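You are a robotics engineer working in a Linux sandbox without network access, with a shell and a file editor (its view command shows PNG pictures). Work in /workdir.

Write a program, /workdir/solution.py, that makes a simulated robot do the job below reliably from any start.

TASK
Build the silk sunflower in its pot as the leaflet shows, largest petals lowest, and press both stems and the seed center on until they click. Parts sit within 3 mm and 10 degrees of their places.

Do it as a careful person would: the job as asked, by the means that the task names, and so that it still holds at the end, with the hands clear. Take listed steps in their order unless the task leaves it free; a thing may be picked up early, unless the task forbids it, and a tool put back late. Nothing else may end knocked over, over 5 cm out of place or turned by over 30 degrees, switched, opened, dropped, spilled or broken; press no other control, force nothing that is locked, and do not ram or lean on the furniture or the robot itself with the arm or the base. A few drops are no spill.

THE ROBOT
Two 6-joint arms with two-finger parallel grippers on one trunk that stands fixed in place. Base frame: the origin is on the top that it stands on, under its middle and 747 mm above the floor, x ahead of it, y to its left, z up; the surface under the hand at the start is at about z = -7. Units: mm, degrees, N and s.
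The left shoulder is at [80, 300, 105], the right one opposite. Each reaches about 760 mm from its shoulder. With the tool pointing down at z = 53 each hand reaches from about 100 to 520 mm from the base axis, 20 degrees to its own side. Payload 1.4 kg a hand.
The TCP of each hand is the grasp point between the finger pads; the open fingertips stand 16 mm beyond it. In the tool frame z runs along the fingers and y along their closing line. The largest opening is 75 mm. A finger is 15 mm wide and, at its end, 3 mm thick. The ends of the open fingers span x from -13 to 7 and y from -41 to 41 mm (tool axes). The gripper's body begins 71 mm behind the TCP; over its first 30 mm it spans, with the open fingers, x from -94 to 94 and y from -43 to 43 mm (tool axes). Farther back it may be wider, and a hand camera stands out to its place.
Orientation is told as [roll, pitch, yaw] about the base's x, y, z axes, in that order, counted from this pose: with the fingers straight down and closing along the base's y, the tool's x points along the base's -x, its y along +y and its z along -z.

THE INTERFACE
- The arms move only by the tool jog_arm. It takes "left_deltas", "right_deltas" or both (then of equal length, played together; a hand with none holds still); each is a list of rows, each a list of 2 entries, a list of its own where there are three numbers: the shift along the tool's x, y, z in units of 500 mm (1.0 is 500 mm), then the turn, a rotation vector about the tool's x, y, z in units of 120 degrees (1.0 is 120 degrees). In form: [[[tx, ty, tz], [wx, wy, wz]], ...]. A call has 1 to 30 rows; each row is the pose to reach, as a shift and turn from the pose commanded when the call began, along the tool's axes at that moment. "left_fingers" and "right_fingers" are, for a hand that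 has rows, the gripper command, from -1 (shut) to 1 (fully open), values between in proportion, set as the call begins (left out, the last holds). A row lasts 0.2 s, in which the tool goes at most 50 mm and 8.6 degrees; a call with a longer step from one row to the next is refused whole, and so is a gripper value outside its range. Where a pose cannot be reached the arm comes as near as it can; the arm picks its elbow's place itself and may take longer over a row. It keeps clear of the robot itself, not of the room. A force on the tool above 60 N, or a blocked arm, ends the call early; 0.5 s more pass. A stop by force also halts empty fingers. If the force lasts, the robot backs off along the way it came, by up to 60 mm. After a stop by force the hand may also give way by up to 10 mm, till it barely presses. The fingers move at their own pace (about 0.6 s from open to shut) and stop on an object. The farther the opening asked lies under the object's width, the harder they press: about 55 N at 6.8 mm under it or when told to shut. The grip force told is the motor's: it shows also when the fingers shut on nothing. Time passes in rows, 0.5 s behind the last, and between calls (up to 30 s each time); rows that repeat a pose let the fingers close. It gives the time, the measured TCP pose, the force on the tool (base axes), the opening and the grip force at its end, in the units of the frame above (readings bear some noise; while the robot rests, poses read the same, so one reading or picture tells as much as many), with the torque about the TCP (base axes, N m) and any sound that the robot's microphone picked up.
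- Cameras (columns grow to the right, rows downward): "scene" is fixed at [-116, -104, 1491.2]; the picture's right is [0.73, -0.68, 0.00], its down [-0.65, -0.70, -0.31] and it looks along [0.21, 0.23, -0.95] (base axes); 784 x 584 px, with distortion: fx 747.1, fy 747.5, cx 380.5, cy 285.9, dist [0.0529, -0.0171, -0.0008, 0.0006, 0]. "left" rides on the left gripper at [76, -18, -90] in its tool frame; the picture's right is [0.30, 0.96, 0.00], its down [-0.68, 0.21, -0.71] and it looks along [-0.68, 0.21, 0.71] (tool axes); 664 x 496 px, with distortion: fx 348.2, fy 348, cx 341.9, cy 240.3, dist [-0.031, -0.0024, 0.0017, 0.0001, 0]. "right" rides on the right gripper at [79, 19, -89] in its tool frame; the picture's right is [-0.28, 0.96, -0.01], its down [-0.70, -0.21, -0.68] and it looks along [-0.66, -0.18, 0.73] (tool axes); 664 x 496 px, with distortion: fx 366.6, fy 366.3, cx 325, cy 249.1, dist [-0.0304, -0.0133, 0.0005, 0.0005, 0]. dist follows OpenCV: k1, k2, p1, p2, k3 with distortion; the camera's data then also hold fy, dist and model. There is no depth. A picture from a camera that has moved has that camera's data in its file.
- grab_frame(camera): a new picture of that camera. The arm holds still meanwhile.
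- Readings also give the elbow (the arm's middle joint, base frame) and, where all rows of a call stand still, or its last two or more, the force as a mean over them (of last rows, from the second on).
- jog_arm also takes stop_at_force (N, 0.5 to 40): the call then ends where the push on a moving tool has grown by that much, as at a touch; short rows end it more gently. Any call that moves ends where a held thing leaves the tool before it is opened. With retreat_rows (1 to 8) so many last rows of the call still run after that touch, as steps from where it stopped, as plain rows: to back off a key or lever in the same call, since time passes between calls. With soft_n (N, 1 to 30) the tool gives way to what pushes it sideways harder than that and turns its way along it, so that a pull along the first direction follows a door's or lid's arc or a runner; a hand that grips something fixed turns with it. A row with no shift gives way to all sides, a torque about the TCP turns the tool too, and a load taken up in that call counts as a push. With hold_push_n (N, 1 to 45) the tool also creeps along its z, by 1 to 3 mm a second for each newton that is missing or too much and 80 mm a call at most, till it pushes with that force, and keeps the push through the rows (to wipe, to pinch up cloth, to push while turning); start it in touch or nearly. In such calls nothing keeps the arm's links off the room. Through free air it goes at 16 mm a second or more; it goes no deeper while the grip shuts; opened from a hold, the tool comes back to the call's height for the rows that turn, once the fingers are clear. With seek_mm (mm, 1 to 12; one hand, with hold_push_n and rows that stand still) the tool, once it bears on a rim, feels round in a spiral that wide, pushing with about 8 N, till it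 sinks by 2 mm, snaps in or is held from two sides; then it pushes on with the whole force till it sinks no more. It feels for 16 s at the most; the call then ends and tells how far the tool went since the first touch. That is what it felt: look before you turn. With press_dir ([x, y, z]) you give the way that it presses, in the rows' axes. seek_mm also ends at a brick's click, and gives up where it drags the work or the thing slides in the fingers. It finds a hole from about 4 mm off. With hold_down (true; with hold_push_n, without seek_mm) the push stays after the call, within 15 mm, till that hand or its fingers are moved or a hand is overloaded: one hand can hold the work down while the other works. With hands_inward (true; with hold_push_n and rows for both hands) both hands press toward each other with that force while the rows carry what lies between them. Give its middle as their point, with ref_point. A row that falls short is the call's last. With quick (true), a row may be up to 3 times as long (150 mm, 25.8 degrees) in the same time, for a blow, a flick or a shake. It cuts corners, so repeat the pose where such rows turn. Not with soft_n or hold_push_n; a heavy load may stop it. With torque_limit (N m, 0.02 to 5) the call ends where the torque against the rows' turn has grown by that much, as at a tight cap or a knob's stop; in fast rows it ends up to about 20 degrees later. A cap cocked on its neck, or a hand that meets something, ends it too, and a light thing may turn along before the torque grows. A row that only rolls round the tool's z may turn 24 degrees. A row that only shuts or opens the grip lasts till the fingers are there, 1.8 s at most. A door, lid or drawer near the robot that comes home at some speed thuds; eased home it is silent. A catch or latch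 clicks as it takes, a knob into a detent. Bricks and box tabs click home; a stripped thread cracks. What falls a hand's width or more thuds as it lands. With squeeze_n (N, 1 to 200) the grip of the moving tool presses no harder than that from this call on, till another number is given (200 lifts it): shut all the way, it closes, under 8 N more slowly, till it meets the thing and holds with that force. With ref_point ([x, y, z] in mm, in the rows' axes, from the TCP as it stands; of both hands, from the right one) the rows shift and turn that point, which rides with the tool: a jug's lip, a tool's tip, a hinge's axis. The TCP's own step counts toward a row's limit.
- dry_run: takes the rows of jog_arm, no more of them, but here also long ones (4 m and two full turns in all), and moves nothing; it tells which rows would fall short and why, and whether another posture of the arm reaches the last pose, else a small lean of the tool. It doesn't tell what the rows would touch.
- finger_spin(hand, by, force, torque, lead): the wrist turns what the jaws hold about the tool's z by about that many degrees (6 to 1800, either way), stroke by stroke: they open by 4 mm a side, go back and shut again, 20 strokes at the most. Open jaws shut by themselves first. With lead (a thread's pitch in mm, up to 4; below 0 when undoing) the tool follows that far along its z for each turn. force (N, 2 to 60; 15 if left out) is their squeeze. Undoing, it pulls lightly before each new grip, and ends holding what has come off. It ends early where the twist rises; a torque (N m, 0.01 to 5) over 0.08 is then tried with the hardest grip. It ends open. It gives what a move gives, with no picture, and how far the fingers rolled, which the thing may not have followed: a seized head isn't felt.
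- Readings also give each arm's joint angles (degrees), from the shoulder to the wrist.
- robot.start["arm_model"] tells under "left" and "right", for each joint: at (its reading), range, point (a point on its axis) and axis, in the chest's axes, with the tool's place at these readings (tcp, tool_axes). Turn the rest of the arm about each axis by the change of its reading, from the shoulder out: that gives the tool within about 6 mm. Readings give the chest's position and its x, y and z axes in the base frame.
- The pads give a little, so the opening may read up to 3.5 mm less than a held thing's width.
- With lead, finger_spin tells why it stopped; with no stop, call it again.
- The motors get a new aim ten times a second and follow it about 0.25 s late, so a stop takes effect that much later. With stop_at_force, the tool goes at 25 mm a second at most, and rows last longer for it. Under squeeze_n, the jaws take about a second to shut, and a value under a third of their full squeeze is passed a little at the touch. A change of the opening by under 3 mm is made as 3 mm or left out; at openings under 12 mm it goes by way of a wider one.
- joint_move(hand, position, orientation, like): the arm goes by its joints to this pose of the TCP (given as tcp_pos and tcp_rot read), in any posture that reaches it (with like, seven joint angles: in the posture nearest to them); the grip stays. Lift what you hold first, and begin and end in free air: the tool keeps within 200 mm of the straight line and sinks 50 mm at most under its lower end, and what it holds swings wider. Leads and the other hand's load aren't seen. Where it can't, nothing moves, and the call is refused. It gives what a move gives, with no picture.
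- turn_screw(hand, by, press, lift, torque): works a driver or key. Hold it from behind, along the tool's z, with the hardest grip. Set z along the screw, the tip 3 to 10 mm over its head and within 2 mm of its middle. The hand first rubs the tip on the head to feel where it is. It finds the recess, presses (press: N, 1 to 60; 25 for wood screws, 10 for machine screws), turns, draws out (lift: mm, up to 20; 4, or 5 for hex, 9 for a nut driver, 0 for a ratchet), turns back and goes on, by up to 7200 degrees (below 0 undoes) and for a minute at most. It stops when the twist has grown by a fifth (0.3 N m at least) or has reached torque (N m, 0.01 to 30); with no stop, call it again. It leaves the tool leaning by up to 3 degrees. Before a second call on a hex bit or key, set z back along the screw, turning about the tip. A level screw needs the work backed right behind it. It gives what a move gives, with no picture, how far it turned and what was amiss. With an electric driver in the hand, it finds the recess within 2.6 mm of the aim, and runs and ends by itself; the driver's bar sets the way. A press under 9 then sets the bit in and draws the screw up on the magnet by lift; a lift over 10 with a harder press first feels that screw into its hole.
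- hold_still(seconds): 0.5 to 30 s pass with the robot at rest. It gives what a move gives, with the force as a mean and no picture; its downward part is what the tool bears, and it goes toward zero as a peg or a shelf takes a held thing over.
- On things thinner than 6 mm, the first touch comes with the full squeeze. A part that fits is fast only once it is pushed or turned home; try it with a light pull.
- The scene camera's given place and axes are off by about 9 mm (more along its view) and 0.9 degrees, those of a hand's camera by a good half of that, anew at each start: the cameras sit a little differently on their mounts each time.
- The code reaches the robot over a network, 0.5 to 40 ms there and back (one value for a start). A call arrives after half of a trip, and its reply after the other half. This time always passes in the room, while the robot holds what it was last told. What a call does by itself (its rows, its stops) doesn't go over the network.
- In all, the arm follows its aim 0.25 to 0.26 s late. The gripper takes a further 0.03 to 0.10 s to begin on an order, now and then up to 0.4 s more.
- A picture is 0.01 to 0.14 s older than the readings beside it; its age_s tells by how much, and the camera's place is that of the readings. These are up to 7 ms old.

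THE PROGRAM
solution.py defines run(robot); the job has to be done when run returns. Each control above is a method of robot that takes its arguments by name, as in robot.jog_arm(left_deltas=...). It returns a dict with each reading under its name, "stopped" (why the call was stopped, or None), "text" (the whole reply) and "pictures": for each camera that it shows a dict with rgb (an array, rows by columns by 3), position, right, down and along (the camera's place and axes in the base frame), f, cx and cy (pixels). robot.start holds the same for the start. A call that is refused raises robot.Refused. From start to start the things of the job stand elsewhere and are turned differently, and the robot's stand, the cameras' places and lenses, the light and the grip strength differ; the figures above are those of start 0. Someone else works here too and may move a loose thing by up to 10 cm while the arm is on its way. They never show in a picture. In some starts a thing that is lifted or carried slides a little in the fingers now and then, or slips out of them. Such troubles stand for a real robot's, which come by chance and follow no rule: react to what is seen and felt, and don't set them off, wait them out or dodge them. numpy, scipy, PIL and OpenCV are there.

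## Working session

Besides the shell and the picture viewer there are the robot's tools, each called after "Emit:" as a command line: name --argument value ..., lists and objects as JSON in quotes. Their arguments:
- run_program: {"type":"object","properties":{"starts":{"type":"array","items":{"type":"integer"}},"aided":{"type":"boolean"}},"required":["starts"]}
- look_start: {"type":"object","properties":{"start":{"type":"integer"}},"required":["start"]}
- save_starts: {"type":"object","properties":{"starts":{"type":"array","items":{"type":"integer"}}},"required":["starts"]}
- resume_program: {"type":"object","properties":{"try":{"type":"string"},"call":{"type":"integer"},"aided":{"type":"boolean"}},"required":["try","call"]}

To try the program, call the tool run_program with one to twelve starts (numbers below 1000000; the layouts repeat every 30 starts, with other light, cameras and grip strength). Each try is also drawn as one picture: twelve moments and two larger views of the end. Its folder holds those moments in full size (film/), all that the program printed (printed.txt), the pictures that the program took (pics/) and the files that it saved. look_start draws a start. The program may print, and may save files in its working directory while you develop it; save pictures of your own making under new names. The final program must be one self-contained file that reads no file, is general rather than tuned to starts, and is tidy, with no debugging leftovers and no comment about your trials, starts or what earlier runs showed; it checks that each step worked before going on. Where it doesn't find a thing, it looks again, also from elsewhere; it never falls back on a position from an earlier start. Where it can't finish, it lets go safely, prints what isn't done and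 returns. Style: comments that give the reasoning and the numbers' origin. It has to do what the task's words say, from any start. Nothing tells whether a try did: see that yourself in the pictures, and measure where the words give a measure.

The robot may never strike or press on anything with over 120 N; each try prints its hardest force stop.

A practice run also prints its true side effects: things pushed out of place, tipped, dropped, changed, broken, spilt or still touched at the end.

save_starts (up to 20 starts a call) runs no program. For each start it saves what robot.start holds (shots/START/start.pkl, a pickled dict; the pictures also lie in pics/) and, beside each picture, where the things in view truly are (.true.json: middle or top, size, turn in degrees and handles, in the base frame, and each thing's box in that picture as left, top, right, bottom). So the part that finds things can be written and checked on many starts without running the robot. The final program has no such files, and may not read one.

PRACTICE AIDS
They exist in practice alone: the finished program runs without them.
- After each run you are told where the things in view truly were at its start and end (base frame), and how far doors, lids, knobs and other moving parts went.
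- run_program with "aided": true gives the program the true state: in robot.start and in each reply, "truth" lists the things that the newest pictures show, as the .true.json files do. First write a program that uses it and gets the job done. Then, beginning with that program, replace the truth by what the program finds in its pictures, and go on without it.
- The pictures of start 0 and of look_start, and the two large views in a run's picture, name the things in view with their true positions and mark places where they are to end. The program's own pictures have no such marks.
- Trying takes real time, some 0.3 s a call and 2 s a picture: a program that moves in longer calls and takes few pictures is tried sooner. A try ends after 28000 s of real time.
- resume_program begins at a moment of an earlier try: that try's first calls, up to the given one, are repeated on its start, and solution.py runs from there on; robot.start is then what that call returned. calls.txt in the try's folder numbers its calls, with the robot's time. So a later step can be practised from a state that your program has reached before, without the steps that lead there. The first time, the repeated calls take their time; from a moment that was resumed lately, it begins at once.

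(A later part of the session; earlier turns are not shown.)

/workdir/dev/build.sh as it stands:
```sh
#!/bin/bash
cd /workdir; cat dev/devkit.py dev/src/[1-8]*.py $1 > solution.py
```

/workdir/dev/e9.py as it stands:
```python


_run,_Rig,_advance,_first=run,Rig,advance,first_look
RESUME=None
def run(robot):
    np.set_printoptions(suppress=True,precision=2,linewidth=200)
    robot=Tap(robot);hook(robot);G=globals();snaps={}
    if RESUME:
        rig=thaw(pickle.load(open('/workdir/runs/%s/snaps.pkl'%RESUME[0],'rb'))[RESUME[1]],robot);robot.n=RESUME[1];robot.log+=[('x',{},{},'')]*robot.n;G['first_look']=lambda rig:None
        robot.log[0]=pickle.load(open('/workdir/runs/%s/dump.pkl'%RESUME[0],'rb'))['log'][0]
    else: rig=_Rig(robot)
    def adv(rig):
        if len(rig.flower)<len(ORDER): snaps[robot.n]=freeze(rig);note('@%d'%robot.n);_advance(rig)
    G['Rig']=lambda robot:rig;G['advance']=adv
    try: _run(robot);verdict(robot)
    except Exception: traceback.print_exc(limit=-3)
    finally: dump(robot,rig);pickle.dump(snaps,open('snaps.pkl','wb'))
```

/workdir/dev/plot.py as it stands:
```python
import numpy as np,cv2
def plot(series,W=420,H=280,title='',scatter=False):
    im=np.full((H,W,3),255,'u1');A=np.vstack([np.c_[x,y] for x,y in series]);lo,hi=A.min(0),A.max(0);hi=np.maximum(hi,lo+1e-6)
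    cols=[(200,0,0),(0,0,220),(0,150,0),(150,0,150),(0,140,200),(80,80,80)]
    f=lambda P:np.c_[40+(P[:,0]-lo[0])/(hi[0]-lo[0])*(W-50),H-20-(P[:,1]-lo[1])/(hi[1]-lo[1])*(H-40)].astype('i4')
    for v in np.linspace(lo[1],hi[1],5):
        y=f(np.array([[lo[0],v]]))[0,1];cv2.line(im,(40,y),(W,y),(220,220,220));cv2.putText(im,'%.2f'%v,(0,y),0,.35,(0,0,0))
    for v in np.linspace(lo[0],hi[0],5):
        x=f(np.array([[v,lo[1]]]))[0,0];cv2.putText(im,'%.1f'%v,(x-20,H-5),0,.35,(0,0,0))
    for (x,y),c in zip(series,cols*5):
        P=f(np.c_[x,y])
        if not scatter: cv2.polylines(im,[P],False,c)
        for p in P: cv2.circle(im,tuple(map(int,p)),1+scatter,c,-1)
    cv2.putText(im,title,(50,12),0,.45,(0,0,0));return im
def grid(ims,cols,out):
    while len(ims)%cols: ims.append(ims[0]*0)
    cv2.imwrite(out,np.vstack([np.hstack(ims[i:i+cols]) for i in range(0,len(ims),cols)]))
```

View /workdir/viz/a93.png

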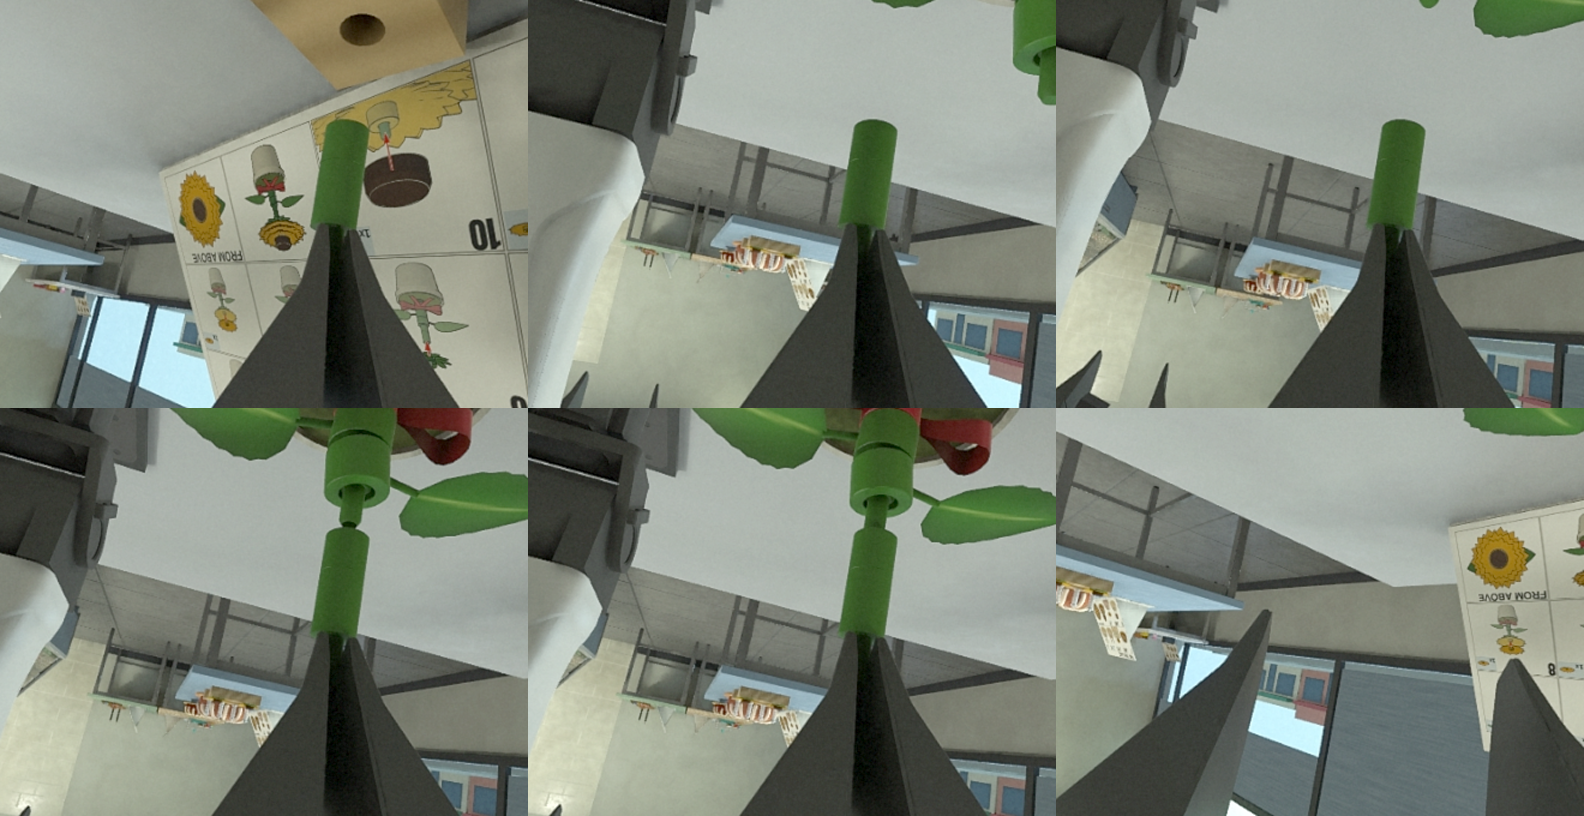

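```bash
cd /workdir && dev/build.sh dev/e9.py && cat dev/devkit.py && cat dev/off.py
```

```text
import pickle, json, time, os, traceback
DEBUG = {}
import builtins
def note(*a):
    with open('notes.txt','a') as f: builtins.print(*a,file=f)
SAID={}
def say(*a):
    k=str(a[:2])[:70] if not str(a[0]).startswith('   [') else str(a[1])[:40];SAID[k]=SAID.get(k,0)+1
    if SAID[k]<3: builtins.print(' '.join(map(str,a))[:170])
class Tap:
    """records every call"""
    def __init__(s, robot): s.r=robot; s.start=robot.start; s.Refused=robot.Refused; s.n=0; s.tag=''; s.log=[('start',{},robot.start,'')]; s.truth={}
    def __getattr__(s, name):
        f=getattr(s.r,name)
        def call(**kw):
            rep=f(**kw); s.n+=1; s.log.append((name,kw,{k:v for k,v in rep.items() if k!='pictures'},s.tag))
            extra=[l for l in rep['text'].split('\n') if name=='jog_arm' and not l.startswith(('t:','left_','right_','chest','left joints','right joints','stops so far'))]
            if extra: (note if extra==['heard: snap'] else print)('   [%d]'%s.n,extra)
            return rep
        return call
KK={'planter':'POT','lower':'LOWER','upper':'UPPER','bow':'BOW','silk leaf':'LEAF','calyx':'CALYX','large':'LARGE','middle':'MIDDLE','small':'SMALL','seed':'SEED'}
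def truth_refind(rig,th,shift):
    for a in rig.arms: rig.use(a)
    T=rig.robot.grab_frame(camera='scene')['truth'];k=th.kind;s=rig.scale;c=[]
    for t in T:
        if any(n in t['name'] and globals()[v] is k for n,v in KK.items()):
            R=turn([0,0,t['yaw']]);c.append((at_height(t['centre'],th.p[2])-(40*s*R[:,0] if k is LEAF else -15.5*s*R[:,1] if k is BOW else 0)+shift*[1,1,0],R))
    th.p,th.R=min(c,key=lambda x:norm(x[0]-th.p))
def truth_things(rig):
    T=rig.robot.start['truth']; pot=[t for t in T if 'planter' in t['name']][0];rig.table=pot['foot_top_z'][0]+2;s=pot['size'][0]/100
    K={'planter':POT,'lower':LOWER,'upper':UPPER,'bow':BOW,'silk leaf':LEAF,'calyx':CALYX,'large':LARGE,'middle':MIDDLE,'small':SMALL,'seed':SEED}
    for t in T:
        c=np.array(t['centre']);sz=np.array(t['size']);R=turn([0,0,t['yaw']])
        if t['name']=='leaflet':
            rig.fixed['leaflet']=Box(c-R[:,1]*32,R@turn([-27,0,0]),[sz[0]/2+15,20,sz[2]*.57]);rig.fixed['back']=Box(c+R[:,1]*32,R@turn([27,0,0]),[sz[0]/2+15,20,sz[2]*.57])
        elif t['name']=='stem block': rig.loose.append(Thing(BLOCK,at_height(c,rig.table+34*s),R,s))
        for n,k in K.items():
            if n in t['name']:
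                p=at_height(c,rig.table+k.tall*s)-(40*s*R[:,0] if k is LEAF else -15.5*s*R[:,1] if k is BOW else 0)
                (rig.flower if k is POT else rig.loose).append(Thing(k,p,R,s))
def overlay(v,model,f,half=None,k=3,size=240,centre=None):
    R=f.R*f.scale;c=v.pixels(f.p if centre is None else centre);half=half or size/k/2;k=size/half/2
    M=np.array([[-k,0,size/2+k*c[0]],[0,-k,size/2+k*c[1]]]) if v.arm else np.array([[k,0,size/2-k*c[0]],[0,k,size/2-k*c[1]]])
    im=cv2.warpAffine(np.ascontiguousarray(v.rgb[...,::-1]),M,(size,size),flags=cv2.INTER_CUBIC);im=(255*(im/255.)**.8).astype('u1')
    for e in model.edges(np.linalg.solve(R,v.place-f.p)):
        if not len(e.points): continue
        e=e.keep(v.shows(f.p+e.points@R.T))
        if not len(e.points): continue
        px,n=e.drawn(v,f.p,R);w,s=nearest_edges(v,px,n,e.tint,2.)
        for a,g in zip(px,s):
            a=M@np.r_[a,1];cv2.circle(im,(int(a[0]*16),int(a[1]*16)),10,(255,255,255) if g>.25 else (255,0,255),-1,shift=4)
    cv2.putText(im,' '.join('%.2f'%s for s in f.shares),(2,12),0,.4,(0,0,255))
    return im
def hook(robot):
    """log fits and views"""
    G=globals();G['print']=lambda *a:(str(a[0]).endswith(' is on.') or str(a[0]).startswith('   blocked') or say(*a),note(*a));fm=G['fit_model'];DEBUG.update(ims=[],views=[],fits=[])
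    def fit(model,views,p,R,scale,spread,*a,**k):
        f=fm(model,views,p,R,scale,spread,*a,**k);v=views[-1];low=max(model.lowest,model.profile[-1,1]);big=max(model.profile[:,0].max()*1.5,-low*.65,20)
        im=overlay(v,model,f,half=big*v.zoom(f.p),centre=f.p+f.R[:,2]*low/2,size=200);cv2.putText(im,'%d:%d'%(len(DEBUG['ims']),robot.n),(2,196),0,.4,(0,0,255));DEBUG['ims'].append(im)
        DEBUG['fits'].append((robot.n,[x.index for x in views],p,R,scale,spread,a,k,model.profile,model.lowest))
        note('      fit#%d [%d]'%(len(DEBUG['ims'])-1,robot.n),'shares',np.round(f.shares,2),'moved',(f.p-p).round(2),'turn',turn_of(R.T@f.R).round(1),'scale %.3f'%f.scale);return f
    G['fit_model']=fit;init=View.__init__
    def vinit(s,picture,arm=None):
        init(s,picture,arm);s.index=len(DEBUG['views']);cv2.imwrite('v%03d.png'%s.index,s.rgb[...,::-1]);DEBUG['views'].append(dict(picture={k:v for k,v in picture.items() if k!='rgb'},arm=arm and arm.name,play=arm and s.play,width=arm and s.width,call=robot.n,tag=robot.tag))
    View.__init__=vinit;sp=G['spot']
    def spot2(view,*a):
        L=sp(view,*a)
        note('   spot v%d %s'%(view.index,view.arm.name[0] if view.arm else 'S'),' '.join('%s(%.0f,%.0f)%.2f/%.1f'%(t.thing.kind.name[:5],*t.thing.p[:2],t.score,t.whole) for t in L));return L
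    G['spot']=spot2
def dump(robot,rig):
    pickle.dump(dict(log=robot.log,views=DEBUG['views'],fits=DEBUG['fits'],cal=[(a.offset,a.tilt,a.sag,a.mount) for a in rig.arms],shifts=[a.shift for a in rig.arms],specks=DEBUG.get('specks')),open('dump.pkl','wb'))
    ims=DEBUG['ims']
    for k in range(0,len(ims),48):
        x=ims[k:k+48];x+=[x[0]*0]*(-len(x)%8);cv2.imwrite('fits%d.jpg'%(k//48),np.vstack([np.hstack(x[i:i+8]) for i in range(0,len(x),8)]))
import io
def _named():
    return {n:v for n,v in globals().items() if isinstance(v,(Kind,type)) or callable(v) and getattr(v,'__globals__',None) is globals()}
def freeze(rig):
    ids={id(v):n for n,v in _named().items() if n not in('Rig','_Rig')};ids[id(rig.robot)]='@robot';ids[id(rig)]='@rig';f=io.BytesIO()
    class P(pickle.Pickler):
        def persistent_id(s,o): return '@none' if isinstance(o,list) and o and isinstance(o[0],View) else ids.get(id(o))
    P(f).dump(rig.__dict__);return f.getvalue()
def thaw(data,robot):
    C=globals().get('_Rig',Rig);rig=C.__new__(C);N=dict(_named(),**{'@robot':robot,'@rig':rig})
    class U(pickle.Unpickler):
        def persistent_load(s,n): return [] if n=='@none' else N[n]
    rig.__dict__=U(io.BytesIO(data)).load();return rig
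def verdict(robot):
    """compact summary of the true end state (aided only)"""
    if 'truth' not in robot.start: return
    T=robot.grab_frame(camera='scene')['truth'];pot=[t for t in T if 'planter' in t['name']][0];s=pot['size'][0]/100;c=np.array(pot['centre']);bow=[t['yaw'] for t in T if 'bow' in t['name']]+[0]
    builtins.print('TRUE',' '.join('%s %.0f/%.0f/%s%s'%([v for n,v in KK.items() if n in t['name']][0][:3],(t['centre'][2]-c[2])/s,norm((t['centre']-c)[:2]),t['tilt'],'/%.0f'%wrap(t['yaw']-bow[0]) if 'silk' in t['name'] else '') for t in T if any(n in t['name'] for n in KK) and t is not pot),'cpu %.0f mem %d'%(time.process_time(),__import__('resource').getrusage(0).ru_maxrss//1024))
_thaw=thaw
def thaw(data,robot):
    rig=_thaw(data,robot);rig.__dict__.setdefault('rounds',0)
    for a in rig.arms: a.__dict__.setdefault('favour',1.0);a.__dict__.setdefault('shift',np.zeros(3))
    if 'home' not in a.__dict__: rig.clicks=sum(t.kind in CLICK_DEPTH for t in rig.flower)+(rig.clicks>0 and bool(rig.unchecked))
    return rig
"""offline helpers: load the sources and replay a log"""
import glob,sys,os,types
sys.path.insert(0,'/workdir/dev')
for f in ['/workdir/dev/devkit.py']+sorted(glob.glob('/workdir/dev/src/[1-8]*.py')): exec(compile(open(f).read(),f,'exec'))
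from plot import plot,grid
np.set_printoptions(suppress=True,precision=2,linewidth=220)
def replay(run):
    log=pickle.load(open(run+'/log.pkl','rb'))
    rig=Rig(types.SimpleNamespace(start=log[0][2])); views=[]
    for k,(name,kw,rep,tag) in enumerate(log):
        if name=='grab_frame':
            c=kw['camera'];v=View(rep['pictures'][c],None if c=='scene' else rig.arms[list(SIDES).index(c)]);v.tag=tag;v.call=k;v.truth=rep.get('truth');views.append(v)
            if c!='scene': v.fused=v.arm.reading.copy()
        elif 'left_tcp_pos' in rep:
            rig.note(rep)
            for a in rig.arms:
                if a.name+'_deltas' in kw:
                    p0,R0=a.command;poses=[(p0+R0@np.array(t)*500,R0@turn(np.array(w)*120)) for t,w in kw[a.name+'_deltas']]
                    J=inverse(a.side,*map(np.array,zip(*poses)))
                    for q in J: a.play=np.where(np.abs(J[-1]-q)>1.5,PLAY*np.sign(q-J[-1]),a.play)
                    p,R=poses[-1];p1,R1=forward(a.side,a.reading);a.command=p+.1*(p1-p),turn(.1*turn_of(R1@R.T))@R
    return rig,views,log

def cached(run):
    """replayed and calibrated old-format run"""
    f=run+'/cal.pkl';rig,V,log=replay(run)
    if os.path.exists(f): st=pickle.load(open(f,'rb'))
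    else:
        pts=calibrate(rig.arms,[v for v in V if v.tag=='cal']);print(run,np.median(DEBUG['err']).round(3),DEBUG['x'][:,12:].ravel())
        st=[(a.offset,a.tilt,a.sag,a.mount) for a in rig.arms],pts;pickle.dump(st,open(f,'wb'))
    for a,x in zip(rig.arms,st[0]): a.offset,a.tilt,a.sag,a.mount=x
    for v in V:
        if v.arm: v.relocate()
    rig.specks=st[1]
    return rig,V,log[0][2]['truth']
RUNS=[os.path.dirname(f) for f in sorted(glob.glob('/workdir/runs/01[01]*/ba.pkl'))]

def load(run):
    d=pickle.load(open(run+'/dump.pkl','rb'));rig=Rig(types.SimpleNamespace(start=d['log'][0][2]));V=[]
    for a,x in zip(rig.arms,d['cal']): a.offset,a.tilt,a.sag,a.mount=x
    for r in d['views']:
        a=r['arm'] and rig.arms[list(SIDES).index(r['arm'])]
        if a: a.play,a.width=r['play'],r['width']
        v=View(dict(r['picture'],rgb=cv2.imread(run+'/v%03d.png'%len(V))[...,::-1]),a);v.index=len(V);v.tag,v.call=r['tag'],r['call'];V.append(v)
    return rig,V,d

def track(run,first,last,spot=(0,0,10),step=1):
    """print the tool's way between two calls"""
    rig,V,d=load(run)
    for a in rig.arms: a.play=np.zeros(6)
    for k,(name,kw,rep,tag) in enumerate(d['log']):
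        if 'left_tcp_pos' not in rep or k==0: continue
        rig.note(rep)
        for a in rig.arms:
            if a.name+'_deltas' in kw:
                p0,R0=a.command;t,w=kw[a.name+'_deltas'][-1];a.command=p0+R0@np.array(t)*500,R0@turn(np.array(w)*120)
                if len(kw[a.name+'_deltas'])>8:
                    (p,R),(p1,R1)=a.command,forward(a.side,a.reading);a.command=p+.1*(p1-p),turn(.1*turn_of(R1@R.T))@R
                if first<=k<=last and k%step==0: print(k,a.name[0],a.point(np.array(spot,float)).round(1),'lag',a.lag.round(1),'F',a.force,'w',a.width)

def show(run,calls,out='viz/a.jpg',cols=3,k=.8,cam=None):
    """pictures taken at these calls (or in ranges), upright"""
    d=pickle.load(open(run+'/dump.pkl','rb'));ims=[]
    for i,r in enumerate(d['views']):
        if any(r['call']==c if np.isscalar(c) else c[0]<=r['call']<=c[1] for c in calls):
            im=cv2.imread(run+'/v%03d.png'%i);im=np.ascontiguousarray(im[::-1,::-1]) if r['arm'] else cv2.resize(im,(664,496))
            cv2.putText(im,'%s %d'%(run[-7:],r['call']),(4,20),0,.7,(0,0,255),2);ims.append(cv2.resize(im,None,fx=k,fy=k,interpolation=cv2.INTER_AREA))
    return ims
def sheet(ims,cols=3,out='viz/a.jpg'):
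    ims=list(ims)+[ims[0]*0]*(-len(ims)%cols);cv2.imwrite(out,np.vstack([np.hstack(ims[i:i+cols]) for i in range(0,len(ims),cols)]))

def truths(run):
    d=pickle.load(open(run+'/dump.pkl','rb'))
    return [(k,rep['truth']) for k,(name,kw,rep,tag) in enumerate(d['log']) if rep.get('truth')]
def history(run,key,first=0,last=99999,tol=1.0):
    """print a thing's true place whenever it changes"""
    old={}
    for k,T in truths(run):
        for t in T:
            if key in t['name'] and first<=k<=last:
                x=np.r_[t['centre'],t['yaw']];n=t.get('id',t['name'])
                if all(np.abs(x-o).max()>tol for o in old.get(n,[])[-2:]): print(k,t['name'][:14],t['centre'],t['size'],t['yaw'],t.get('foot_top_z'));old.setdefault(n,[]).append(x)

def held_history(run,tol=1.6):
    """true place of whatever is between the fingers, in the tool frame (as read), when it changes"""
    rig,V,d=load(run);old=None
    for k,(name,kw,rep,tag) in enumerate(d['log']):
        if 'left_tcp_pos' not in rep or k==0 or not rep.get('truth'): continue
        rig.note(rep)
        for a in rig.arms:
            if rep[a.name+'_grasp_force']>8 and a.width>3:
                p,R=a.pose;t=min(rep['truth'],key=lambda t:norm(t['centre']-p)*(1 if old and t['name']==old[0] else 3));x=(t['centre']-p)@R
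                yield k,t,x,R,a.width,rep[a.name+'_grasp_force'];old=(t['name'],x)
def fitims(run,ids):
    out=[]
    for i in ids:
        im=cv2.imread(run+'/fits%d.jpg'%(i//48));j=i%48;out.append(im[j//8*200:j//8*200+200,j%8*200:j%8*200+200])
    return out

class Stop(Exception): pass
class NoRobot:
    Refused=KeyError;n=0
    def __getattr__(s,n):
        def f(**kw): raise Stop(n)
        return f
def snap(run,call=None):
    S=pickle.load(open('runs/'+run+'/snaps.pkl','rb'));return thaw(S[max(k for k in S if call is None or k<=call)],NoRobot())
def why(arm,q,hand=None,without=()):
    """the nearest things to a posture"""
    rig=arm.rig;hand=arm.hand() if hand is None else hand;m,r=arm_balls(arm,q,hand);m=m[0];c=len(hand);o=rig.other(arm);om,orr=o.balls(o.q)
    N=[('stand%d'%i,s) for i,s in enumerate(STAND)]+[('guard%d'%i,s) for i,s in enumerate(GUARD)]+list(rig.fixed.items())+[('other',Balls(om,orr+12))]+[(t.kind.name,s) for t in rig.loose+rig.flower+rig.unchecked if t not in without for s in t.solids()]+list(zip(('table','wall'),rig.bounds(without)))
    L=[((s.distance(m)-r).min(),n,(s.distance(m)-r).argmin()) for n,s in N]+[((norm(m[:c,None]-m[None,-5:])-r[:c,None]-r[-5:]).min(),'own',0),(Post(arm.foot,85,60,170).distance(m[0])-r[0],'camshoulder',0)]
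    return ' '.join('%s#%d:%.0f'%(n,b,g) for g,n,b in sorted(L)[:4])
note=lambda *a:None

def cmdtrack(run,first,last):
    """commanded against read tool place"""
    d=pickle.load(open('runs/'+run+'/dump.pkl','rb'));rig=Rig(types.SimpleNamespace(start=d['log'][0][2]))
    for k,(name,kw,rep,tag) in enumerate(d['log']):
        if 'left_tcp_pos' not in rep or k==0: continue
        rig.note(rep)
        for a in rig.arms:
            if a.name+'_deltas' in kw:
                p0,R0=a.command;rows=kw[a.name+'_deltas'];t,w=rows[-1];a.command=p0+R0@np.array(t)*500,R0@turn(np.array(w)*120);dp=a.command[0]-p0
                if len(rows)>8:
                    (p,R),(p1,R1)=a.command,forward(a.side,a.reading);a.command=p+.1*(p1-p),turn(.1*turn_of(R1@R.T))@R
                if first<=k<=last: print(k,len(rows),'dcmd',dp.round(1),'cz %.1f'%a.command[0][2],forward(a.side,a.reading)[0].round(1),'q',a.reading[1:4].round(1),'lag',a.lag[1:4].round(1),'F',a.force)

def entry(run,at,first,last,key,pegkey,step=1):
    """the held part's end against the peg, as thought and as true"""
    R=snap(run,at);arm=[a for a in R.arms if a.held is not None][0];end=arm.held.on_axis(arm.held.kind.length);peg=peg_of(R.flower).p
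    rig,V,d=load('runs/'+run)
    for a in rig.arms: a.play=np.zeros(6)
    for k,(name,kw,rep,tag) in enumerate(d['log']):
        if 'left_tcp_pos' not in rep or k==0: continue
        rig.note(rep)
        for a in rig.arms:
            if a.name+'_deltas' in kw:
                p0,R0=a.command;t,w=kw[a.name+'_deltas'][-1];a.command=p0+R0@np.array(t)*500,R0@turn(np.array(w)*120)
                if len(kw[a.name+'_deltas'])>8:
                    (p,R),(p1,R1)=a.command,forward(a.side,a.reading);a.command=p+.1*(p1-p),turn(.1*turn_of(R1@R.T))@R
                if first<=k<=last and k%step==0:
                    T=[[t for t in rep.get('truth',[]) if n in t['name']] for n in (key,pegkey)];s=''
                    if all(T): t=min(T[0],key=lambda t:norm(t['centre']-a.pose[0]));s='true %s tilt %s peg %s'%((np.array(t['centre'])-T[1][0]['centre']).astype(int),t['tilt'],np.int0(T[1][0]['centre'][:2]) if hasattr(np,'int0') else np.array(T[1][0]['centre'][:2],int))
                    print(k,(a.point(end)-peg).round(1),'lag',a.lag[1:4].round(1),'F',a.force.round().astype(int),s)

class LazyViews:
    def __init__(s,run,rig,d): s.run,s.rig,s.d=run,rig,d
    def __len__(s): return len(s.d['views'])
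    def __getitem__(s,i):
        r=s.d['views'][i];a=r['arm'] and s.rig.arms[list(SIDES).index(r['arm'])]
        if a: a.play,a.width=r['play'],r['width']
        v=View(dict(r['picture'],rgb=cv2.imread(s.run+'/v%03d.png'%i)[...,::-1]),a);v.index=i;v.call=r['call'];return v
    def at(s,a,b): return [s[i] for i,r in enumerate(s.d['views']) if a<=r['call']<=b]
def load(run):
    d=pickle.load(open(run+'/dump.pkl','rb'));rig=Rig(types.SimpleNamespace(start=d['log'][0][2]))
    for a,x in zip(rig.arms,d['cal']): a.offset,a.tilt,a.sag,a.mount=x
    for a,x in zip(rig.arms,d.get('shifts',[])): a.shift=x
    return rig,LazyViews(run,rig,d),d

def handcrop(v,k=2.0,size=300,label=''):
    px=v.pixels(v.tool[0]+v.tool[1]@[0,0,12]);M=np.array([[-k,0,size/2+k*px[0]],[0,-k,size/2+k*px[1]]]);im=cv2.warpAffine(np.ascontiguousarray(v.rgb[...,::-1]),M,(size,size),flags=cv2.INTER_CUBIC);im=(255*(im/255.)**.7).astype('u1')
    cv2.putText(im,'%s %d w%.1f'%(label,v.call,v.width),(2,12),0,.45,(0,0,255));return im
def _rays(s,px):
    xy=s.flat(px);return unit(np.concatenate([xy,np.ones_like(xy[...,:1])],-1)@s.axes.T)
View.rays=_rays
```

Emit:
run_program --starts '[93]' --aided true

```text
start 93: the program ran to its end; ended at 1233 s after 975 calls; force stops 0; side effects: none; picture: runs/042_start93/film.png
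truly, at the start (base frame, mm): weighted cream planter middle [201.0, -193.0, 26.0], turned -14.0 degrees; red bow collar middle [415.0, -194.0, 1.0], turned 114.0 degrees; silk leaf middle [401.0, -2.0, 1.0], turned -120.0 degrees; silk leaf middle [171.0, -494.0, 1.0], turned 30.0 degrees; green calyx middle [266.0, -63.0, -3.0], turned -80.0 degrees; large petal ring middle [288.0, 146.0, -2.0], turned -63.0 degrees; middle petal ring middle [473.0, 438.0, -1.0], turned 175.0 degrees; small petal ring middle [158.0, 452.0, -2.0], turned -148.0 degrees; long lower stem middle [382.0, -102.0, 46.0], turned 100.0 degrees; thick upper stem middle [447.0, -104.0, 43.0], turned 40.0 degrees; brown seed center middle [308.0, -209.0, 3.0], turned 56.0 degrees; stem block middle [415.0, -103.0, 10.0], turned -92.0 degrees; leaflet middle [616.0, -186.0, 129.0], turned -85.0 degrees
truly, at the end (base frame, mm): weighted cream planter middle [203.0, -193.0, 26.0], turned -17.0 degrees; silk leaf middle [170.0, -215.0, 87.0], turned -146.0 degrees; silk leaf middle [239.0, -177.0, 100.0], turned 25.0 degrees; large petal ring middle [203.0, -193.0, 145.0], turned -98.0 degrees; middle petal ring middle [203.0, -192.0, 159.0], turned 84.0 degrees; small petal ring middle [203.0, -193.0, 179.0], turned 23.0 degrees; brown seed center middle [203.0, -193.0, 195.0], turned 67.0 degrees
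Setting the seed center down elsewhere, for a better grip.
   [967] ["left hand out of reach, approached as far as the arm can: row 1 (row 1: the arm can't take that pose from this posture; short by 0.0 mm and 3.0 degrees)"]
The sunflower is built; all three clicks were heard.
TRUE BOW 47/16/0 LEA 62/40/0/14 LEA 76/39/4/-175 LAR 121/0/0 MID 136/1/0 SMA 156/0/0 LOW 53/0/0 UPP 132/0/0 SEE 172/0/0 cpu 90 mem 296
```

```bash
cd /workdir && cat > solution.py <<'E'
import numpy as np, cv2
def run(robot):
    for k in ('left_tcp_pos','left_tcp_rot','left_force','left_gripper_width','left_joint angles'): print(k,robot.start[k])
    r=robot.grab_frame(camera='left');cv2.imwrite('look.png',r['pictures']['left']['rgb'][...,::-1])
    for t in r.get('truth',[]):
        if any(n in t['name'] for n in ('stem','leaf','planter')): print(t['name'],t['centre'],t['tilt'],t.get('foot_top_z'))
E
grep -n "entered\|blocked\|down\|is on\|score" runs/042_start93/notes.txt | head -60
```

```text
58:lower stem left score 6.9 lean 30 yaw 310
67:   entered (0, 0) [-0.7  0.3 -5.3] 176
68:   down [-0.7 -0.2  1.3] [ 1.4 -4.   8.4] clicks 0 199
82:The lower stem is on.
84:Setting the seed center down elsewhere, for a better grip.
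87:seed center right score 8.0 lean 15 yaw 20
96:bow right score 3.0 lean 25 yaw 275
105:   entered (0, 0) [-0.9 -0.  -5. ] 298
106:   entered (0, 0) [ 0.   0.3 -5.1] 314
107:   down [0.6 1.  0.4] [-2.2 -0.4 10.6] clicks 1 342
116:The bow is on.
120:leaf right score 5.3 lean 25 yaw 31
129:   entered (0, 0) [ 0.3  0.1 -4.6] 384
130:   entered (0, 0) [-0.9  1.  -8.6] 403
131:   down [3.  1.6 1.5] [-0.1  1.8  8.8] clicks 1 422
141:The leaf is on.
145:leaf right score 5.8 lean 15 yaw 39
154:   entered (0, 0) [-0.1  0.3 -5.6] 468
155:   entered (0, 0) [-0.   0.1 -4.9] 487
156:   down [1.4 1.1 1.3] [-0.8  0.9  9.6] clicks 1 507
168:The leaf is on.
176:upper stem left score 6.2 lean 40 yaw 310
186:   entered (0, 0) [ 0.1 -0.3 -5.4] 592
187:   down [-0.2 -1.1  0.3] [ 1.4 -3.9  5.4] clicks 1 612
201:The upper stem is on.
205:calyx left score 5.9 lean 45 yaw 300
214:   entered (0, 0) [-0.  -0.  -4.7] 669
215:   down [0.4 0.3 0.1] [ 0.9 -4.5  1.5] clicks 2 686
224:The calyx is on.
228:large petal ring left score 5.9 lean 45 yaw 330
237:   entered (0, 0) [ 0.9 -0.4 -4.6] 735
238:   down [ 0.4 -0.6  5.2] [ 1.7 -5.9  2.8] clicks 2 746
249:The large petal ring is on.
253:middle petal ring left score 5.9 lean 45 yaw 20
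262:   entered (0, 0) [ 0.1  0.3 -6.1] 795
263:   down [-0.1 -0.9  3.7] [ 0.6 -1.1  6.9] clicks 2 816
274:The middle petal ring is on.
278:small petal ring left score 5.1 lean 45 yaw 120
287:   entered (0, 0) [-0.1  0.9 -6. ] 869
288:   down [ 0.9 -2.9  4.5] [-1.3  3.3  5.6] clicks 2 892
300:The small petal ring is on.
304:seed center left score 5.9 lean 45 yaw 312
313:   entered (0, 0) [-0.3 -0.5 -5.3] 927
314:   down [-0.4 -1.1  1.6] [ 0.2 -0.8  7.2] clicks 2 951
330:The seed center is on.
```

Emit:
resume_program --try "041_start93" --call 612 --aided true

```text
start 93: the program ran to its end; ended at 802 s after 1 calls; force stops 0; side effects: sf upper is still touched; picture: runs/043_start93/film.png
truly, at the start (base frame, mm): weighted cream planter middle [201.0, -193.0, 26.0], turned -14.0 degrees; red bow collar middle [415.0, -194.0, 1.0], turned 114.0 degrees; silk leaf middle [401.0, -2.0, 1.0], turned -120.0 degrees; silk leaf middle [171.0, -494.0, 1.0], turned 30.0 degrees; green calyx middle [266.0, -63.0, -3.0], turned -80.0 degrees; large petal ring middle [288.0, 146.0, -2.0], turned -63.0 degrees; middle petal ring middle [473.0, 438.0, -1.0], turned 175.0 degrees; small petal ring middle [158.0, 452.0, -2.0], turned -148.0 degrees; long lower stem middle [382.0, -102.0, 46.0], turned 100.0 degrees; thick upper stem middle [447.0, -104.0, 43.0], turned 40.0 degrees; brown seed center middle [308.0, -209.0, 3.0], turned 56.0 degrees; stem block middle [415.0, -103.0, 10.0], turned -92.0 degrees; leaflet middle [616.0, -186.0, 129.0], turned -85.0 degrees
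truly, at the end (base frame, mm): weighted cream planter middle [201.0, -193.0, 26.0], turned -14.0 degrees; red bow collar middle [200.0, -177.0, 72.0], turned 180.0 degrees; silk leaf middle [162.0, -200.0, 87.0], turned -170.0 degrees; silk leaf middle [240.0, -194.0, 100.0], turned -2.0 degrees; large petal ring middle [288.0, 146.0, -2.0], turned -63.0 degrees; middle petal ring middle [473.0, 438.0, -1.0], turned 175.0 degrees; small petal ring middle [158.0, 452.0, -2.0], turned -148.0 degrees; long lower stem middle [201.0, -193.0, 78.0], turned 85.0 degrees; thick upper stem middle [205.0, -203.0, 155.0], turned -1.0 degrees; stem block middle [419.0, -106.0, 10.0], turned -95.0 degrees; leaflet middle [616.0, -186.0, 129.0], turned -85.0 degrees
left_tcp_pos [192.7, -206.3, 179.4]
left_tcp_rot [-0.7, -44.4, -76.7]
left_force [1.0, -5.5, 2.8]
left_gripper_width 6.3
left_joint angles [74.8, 26.5, 0.0, 68.0, 41.1, 88.0, -1.4]
weighted cream planter [201.0, -193.0, 26.0] 0 [-7.0, 59.0]
silk leaf [162.0, -200.0, 87.0] 0 [79.0, 95.0]
silk leaf [240.0, -194.0, 100.0] 5 [87.0, 112.0]
long lower stem [201.0, -193.0, 78.0] 0 [31.0, 125.0]
thick upper stem [205.0, -203.0, 155.0] 1 [110.0, 199.0]
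stem block [419.0, -106.0, 10.0] 0 [-7.0, 27.0]
leaflet [616.0, -186.0, 129.0] 0 [-7.0, 264.0]
```

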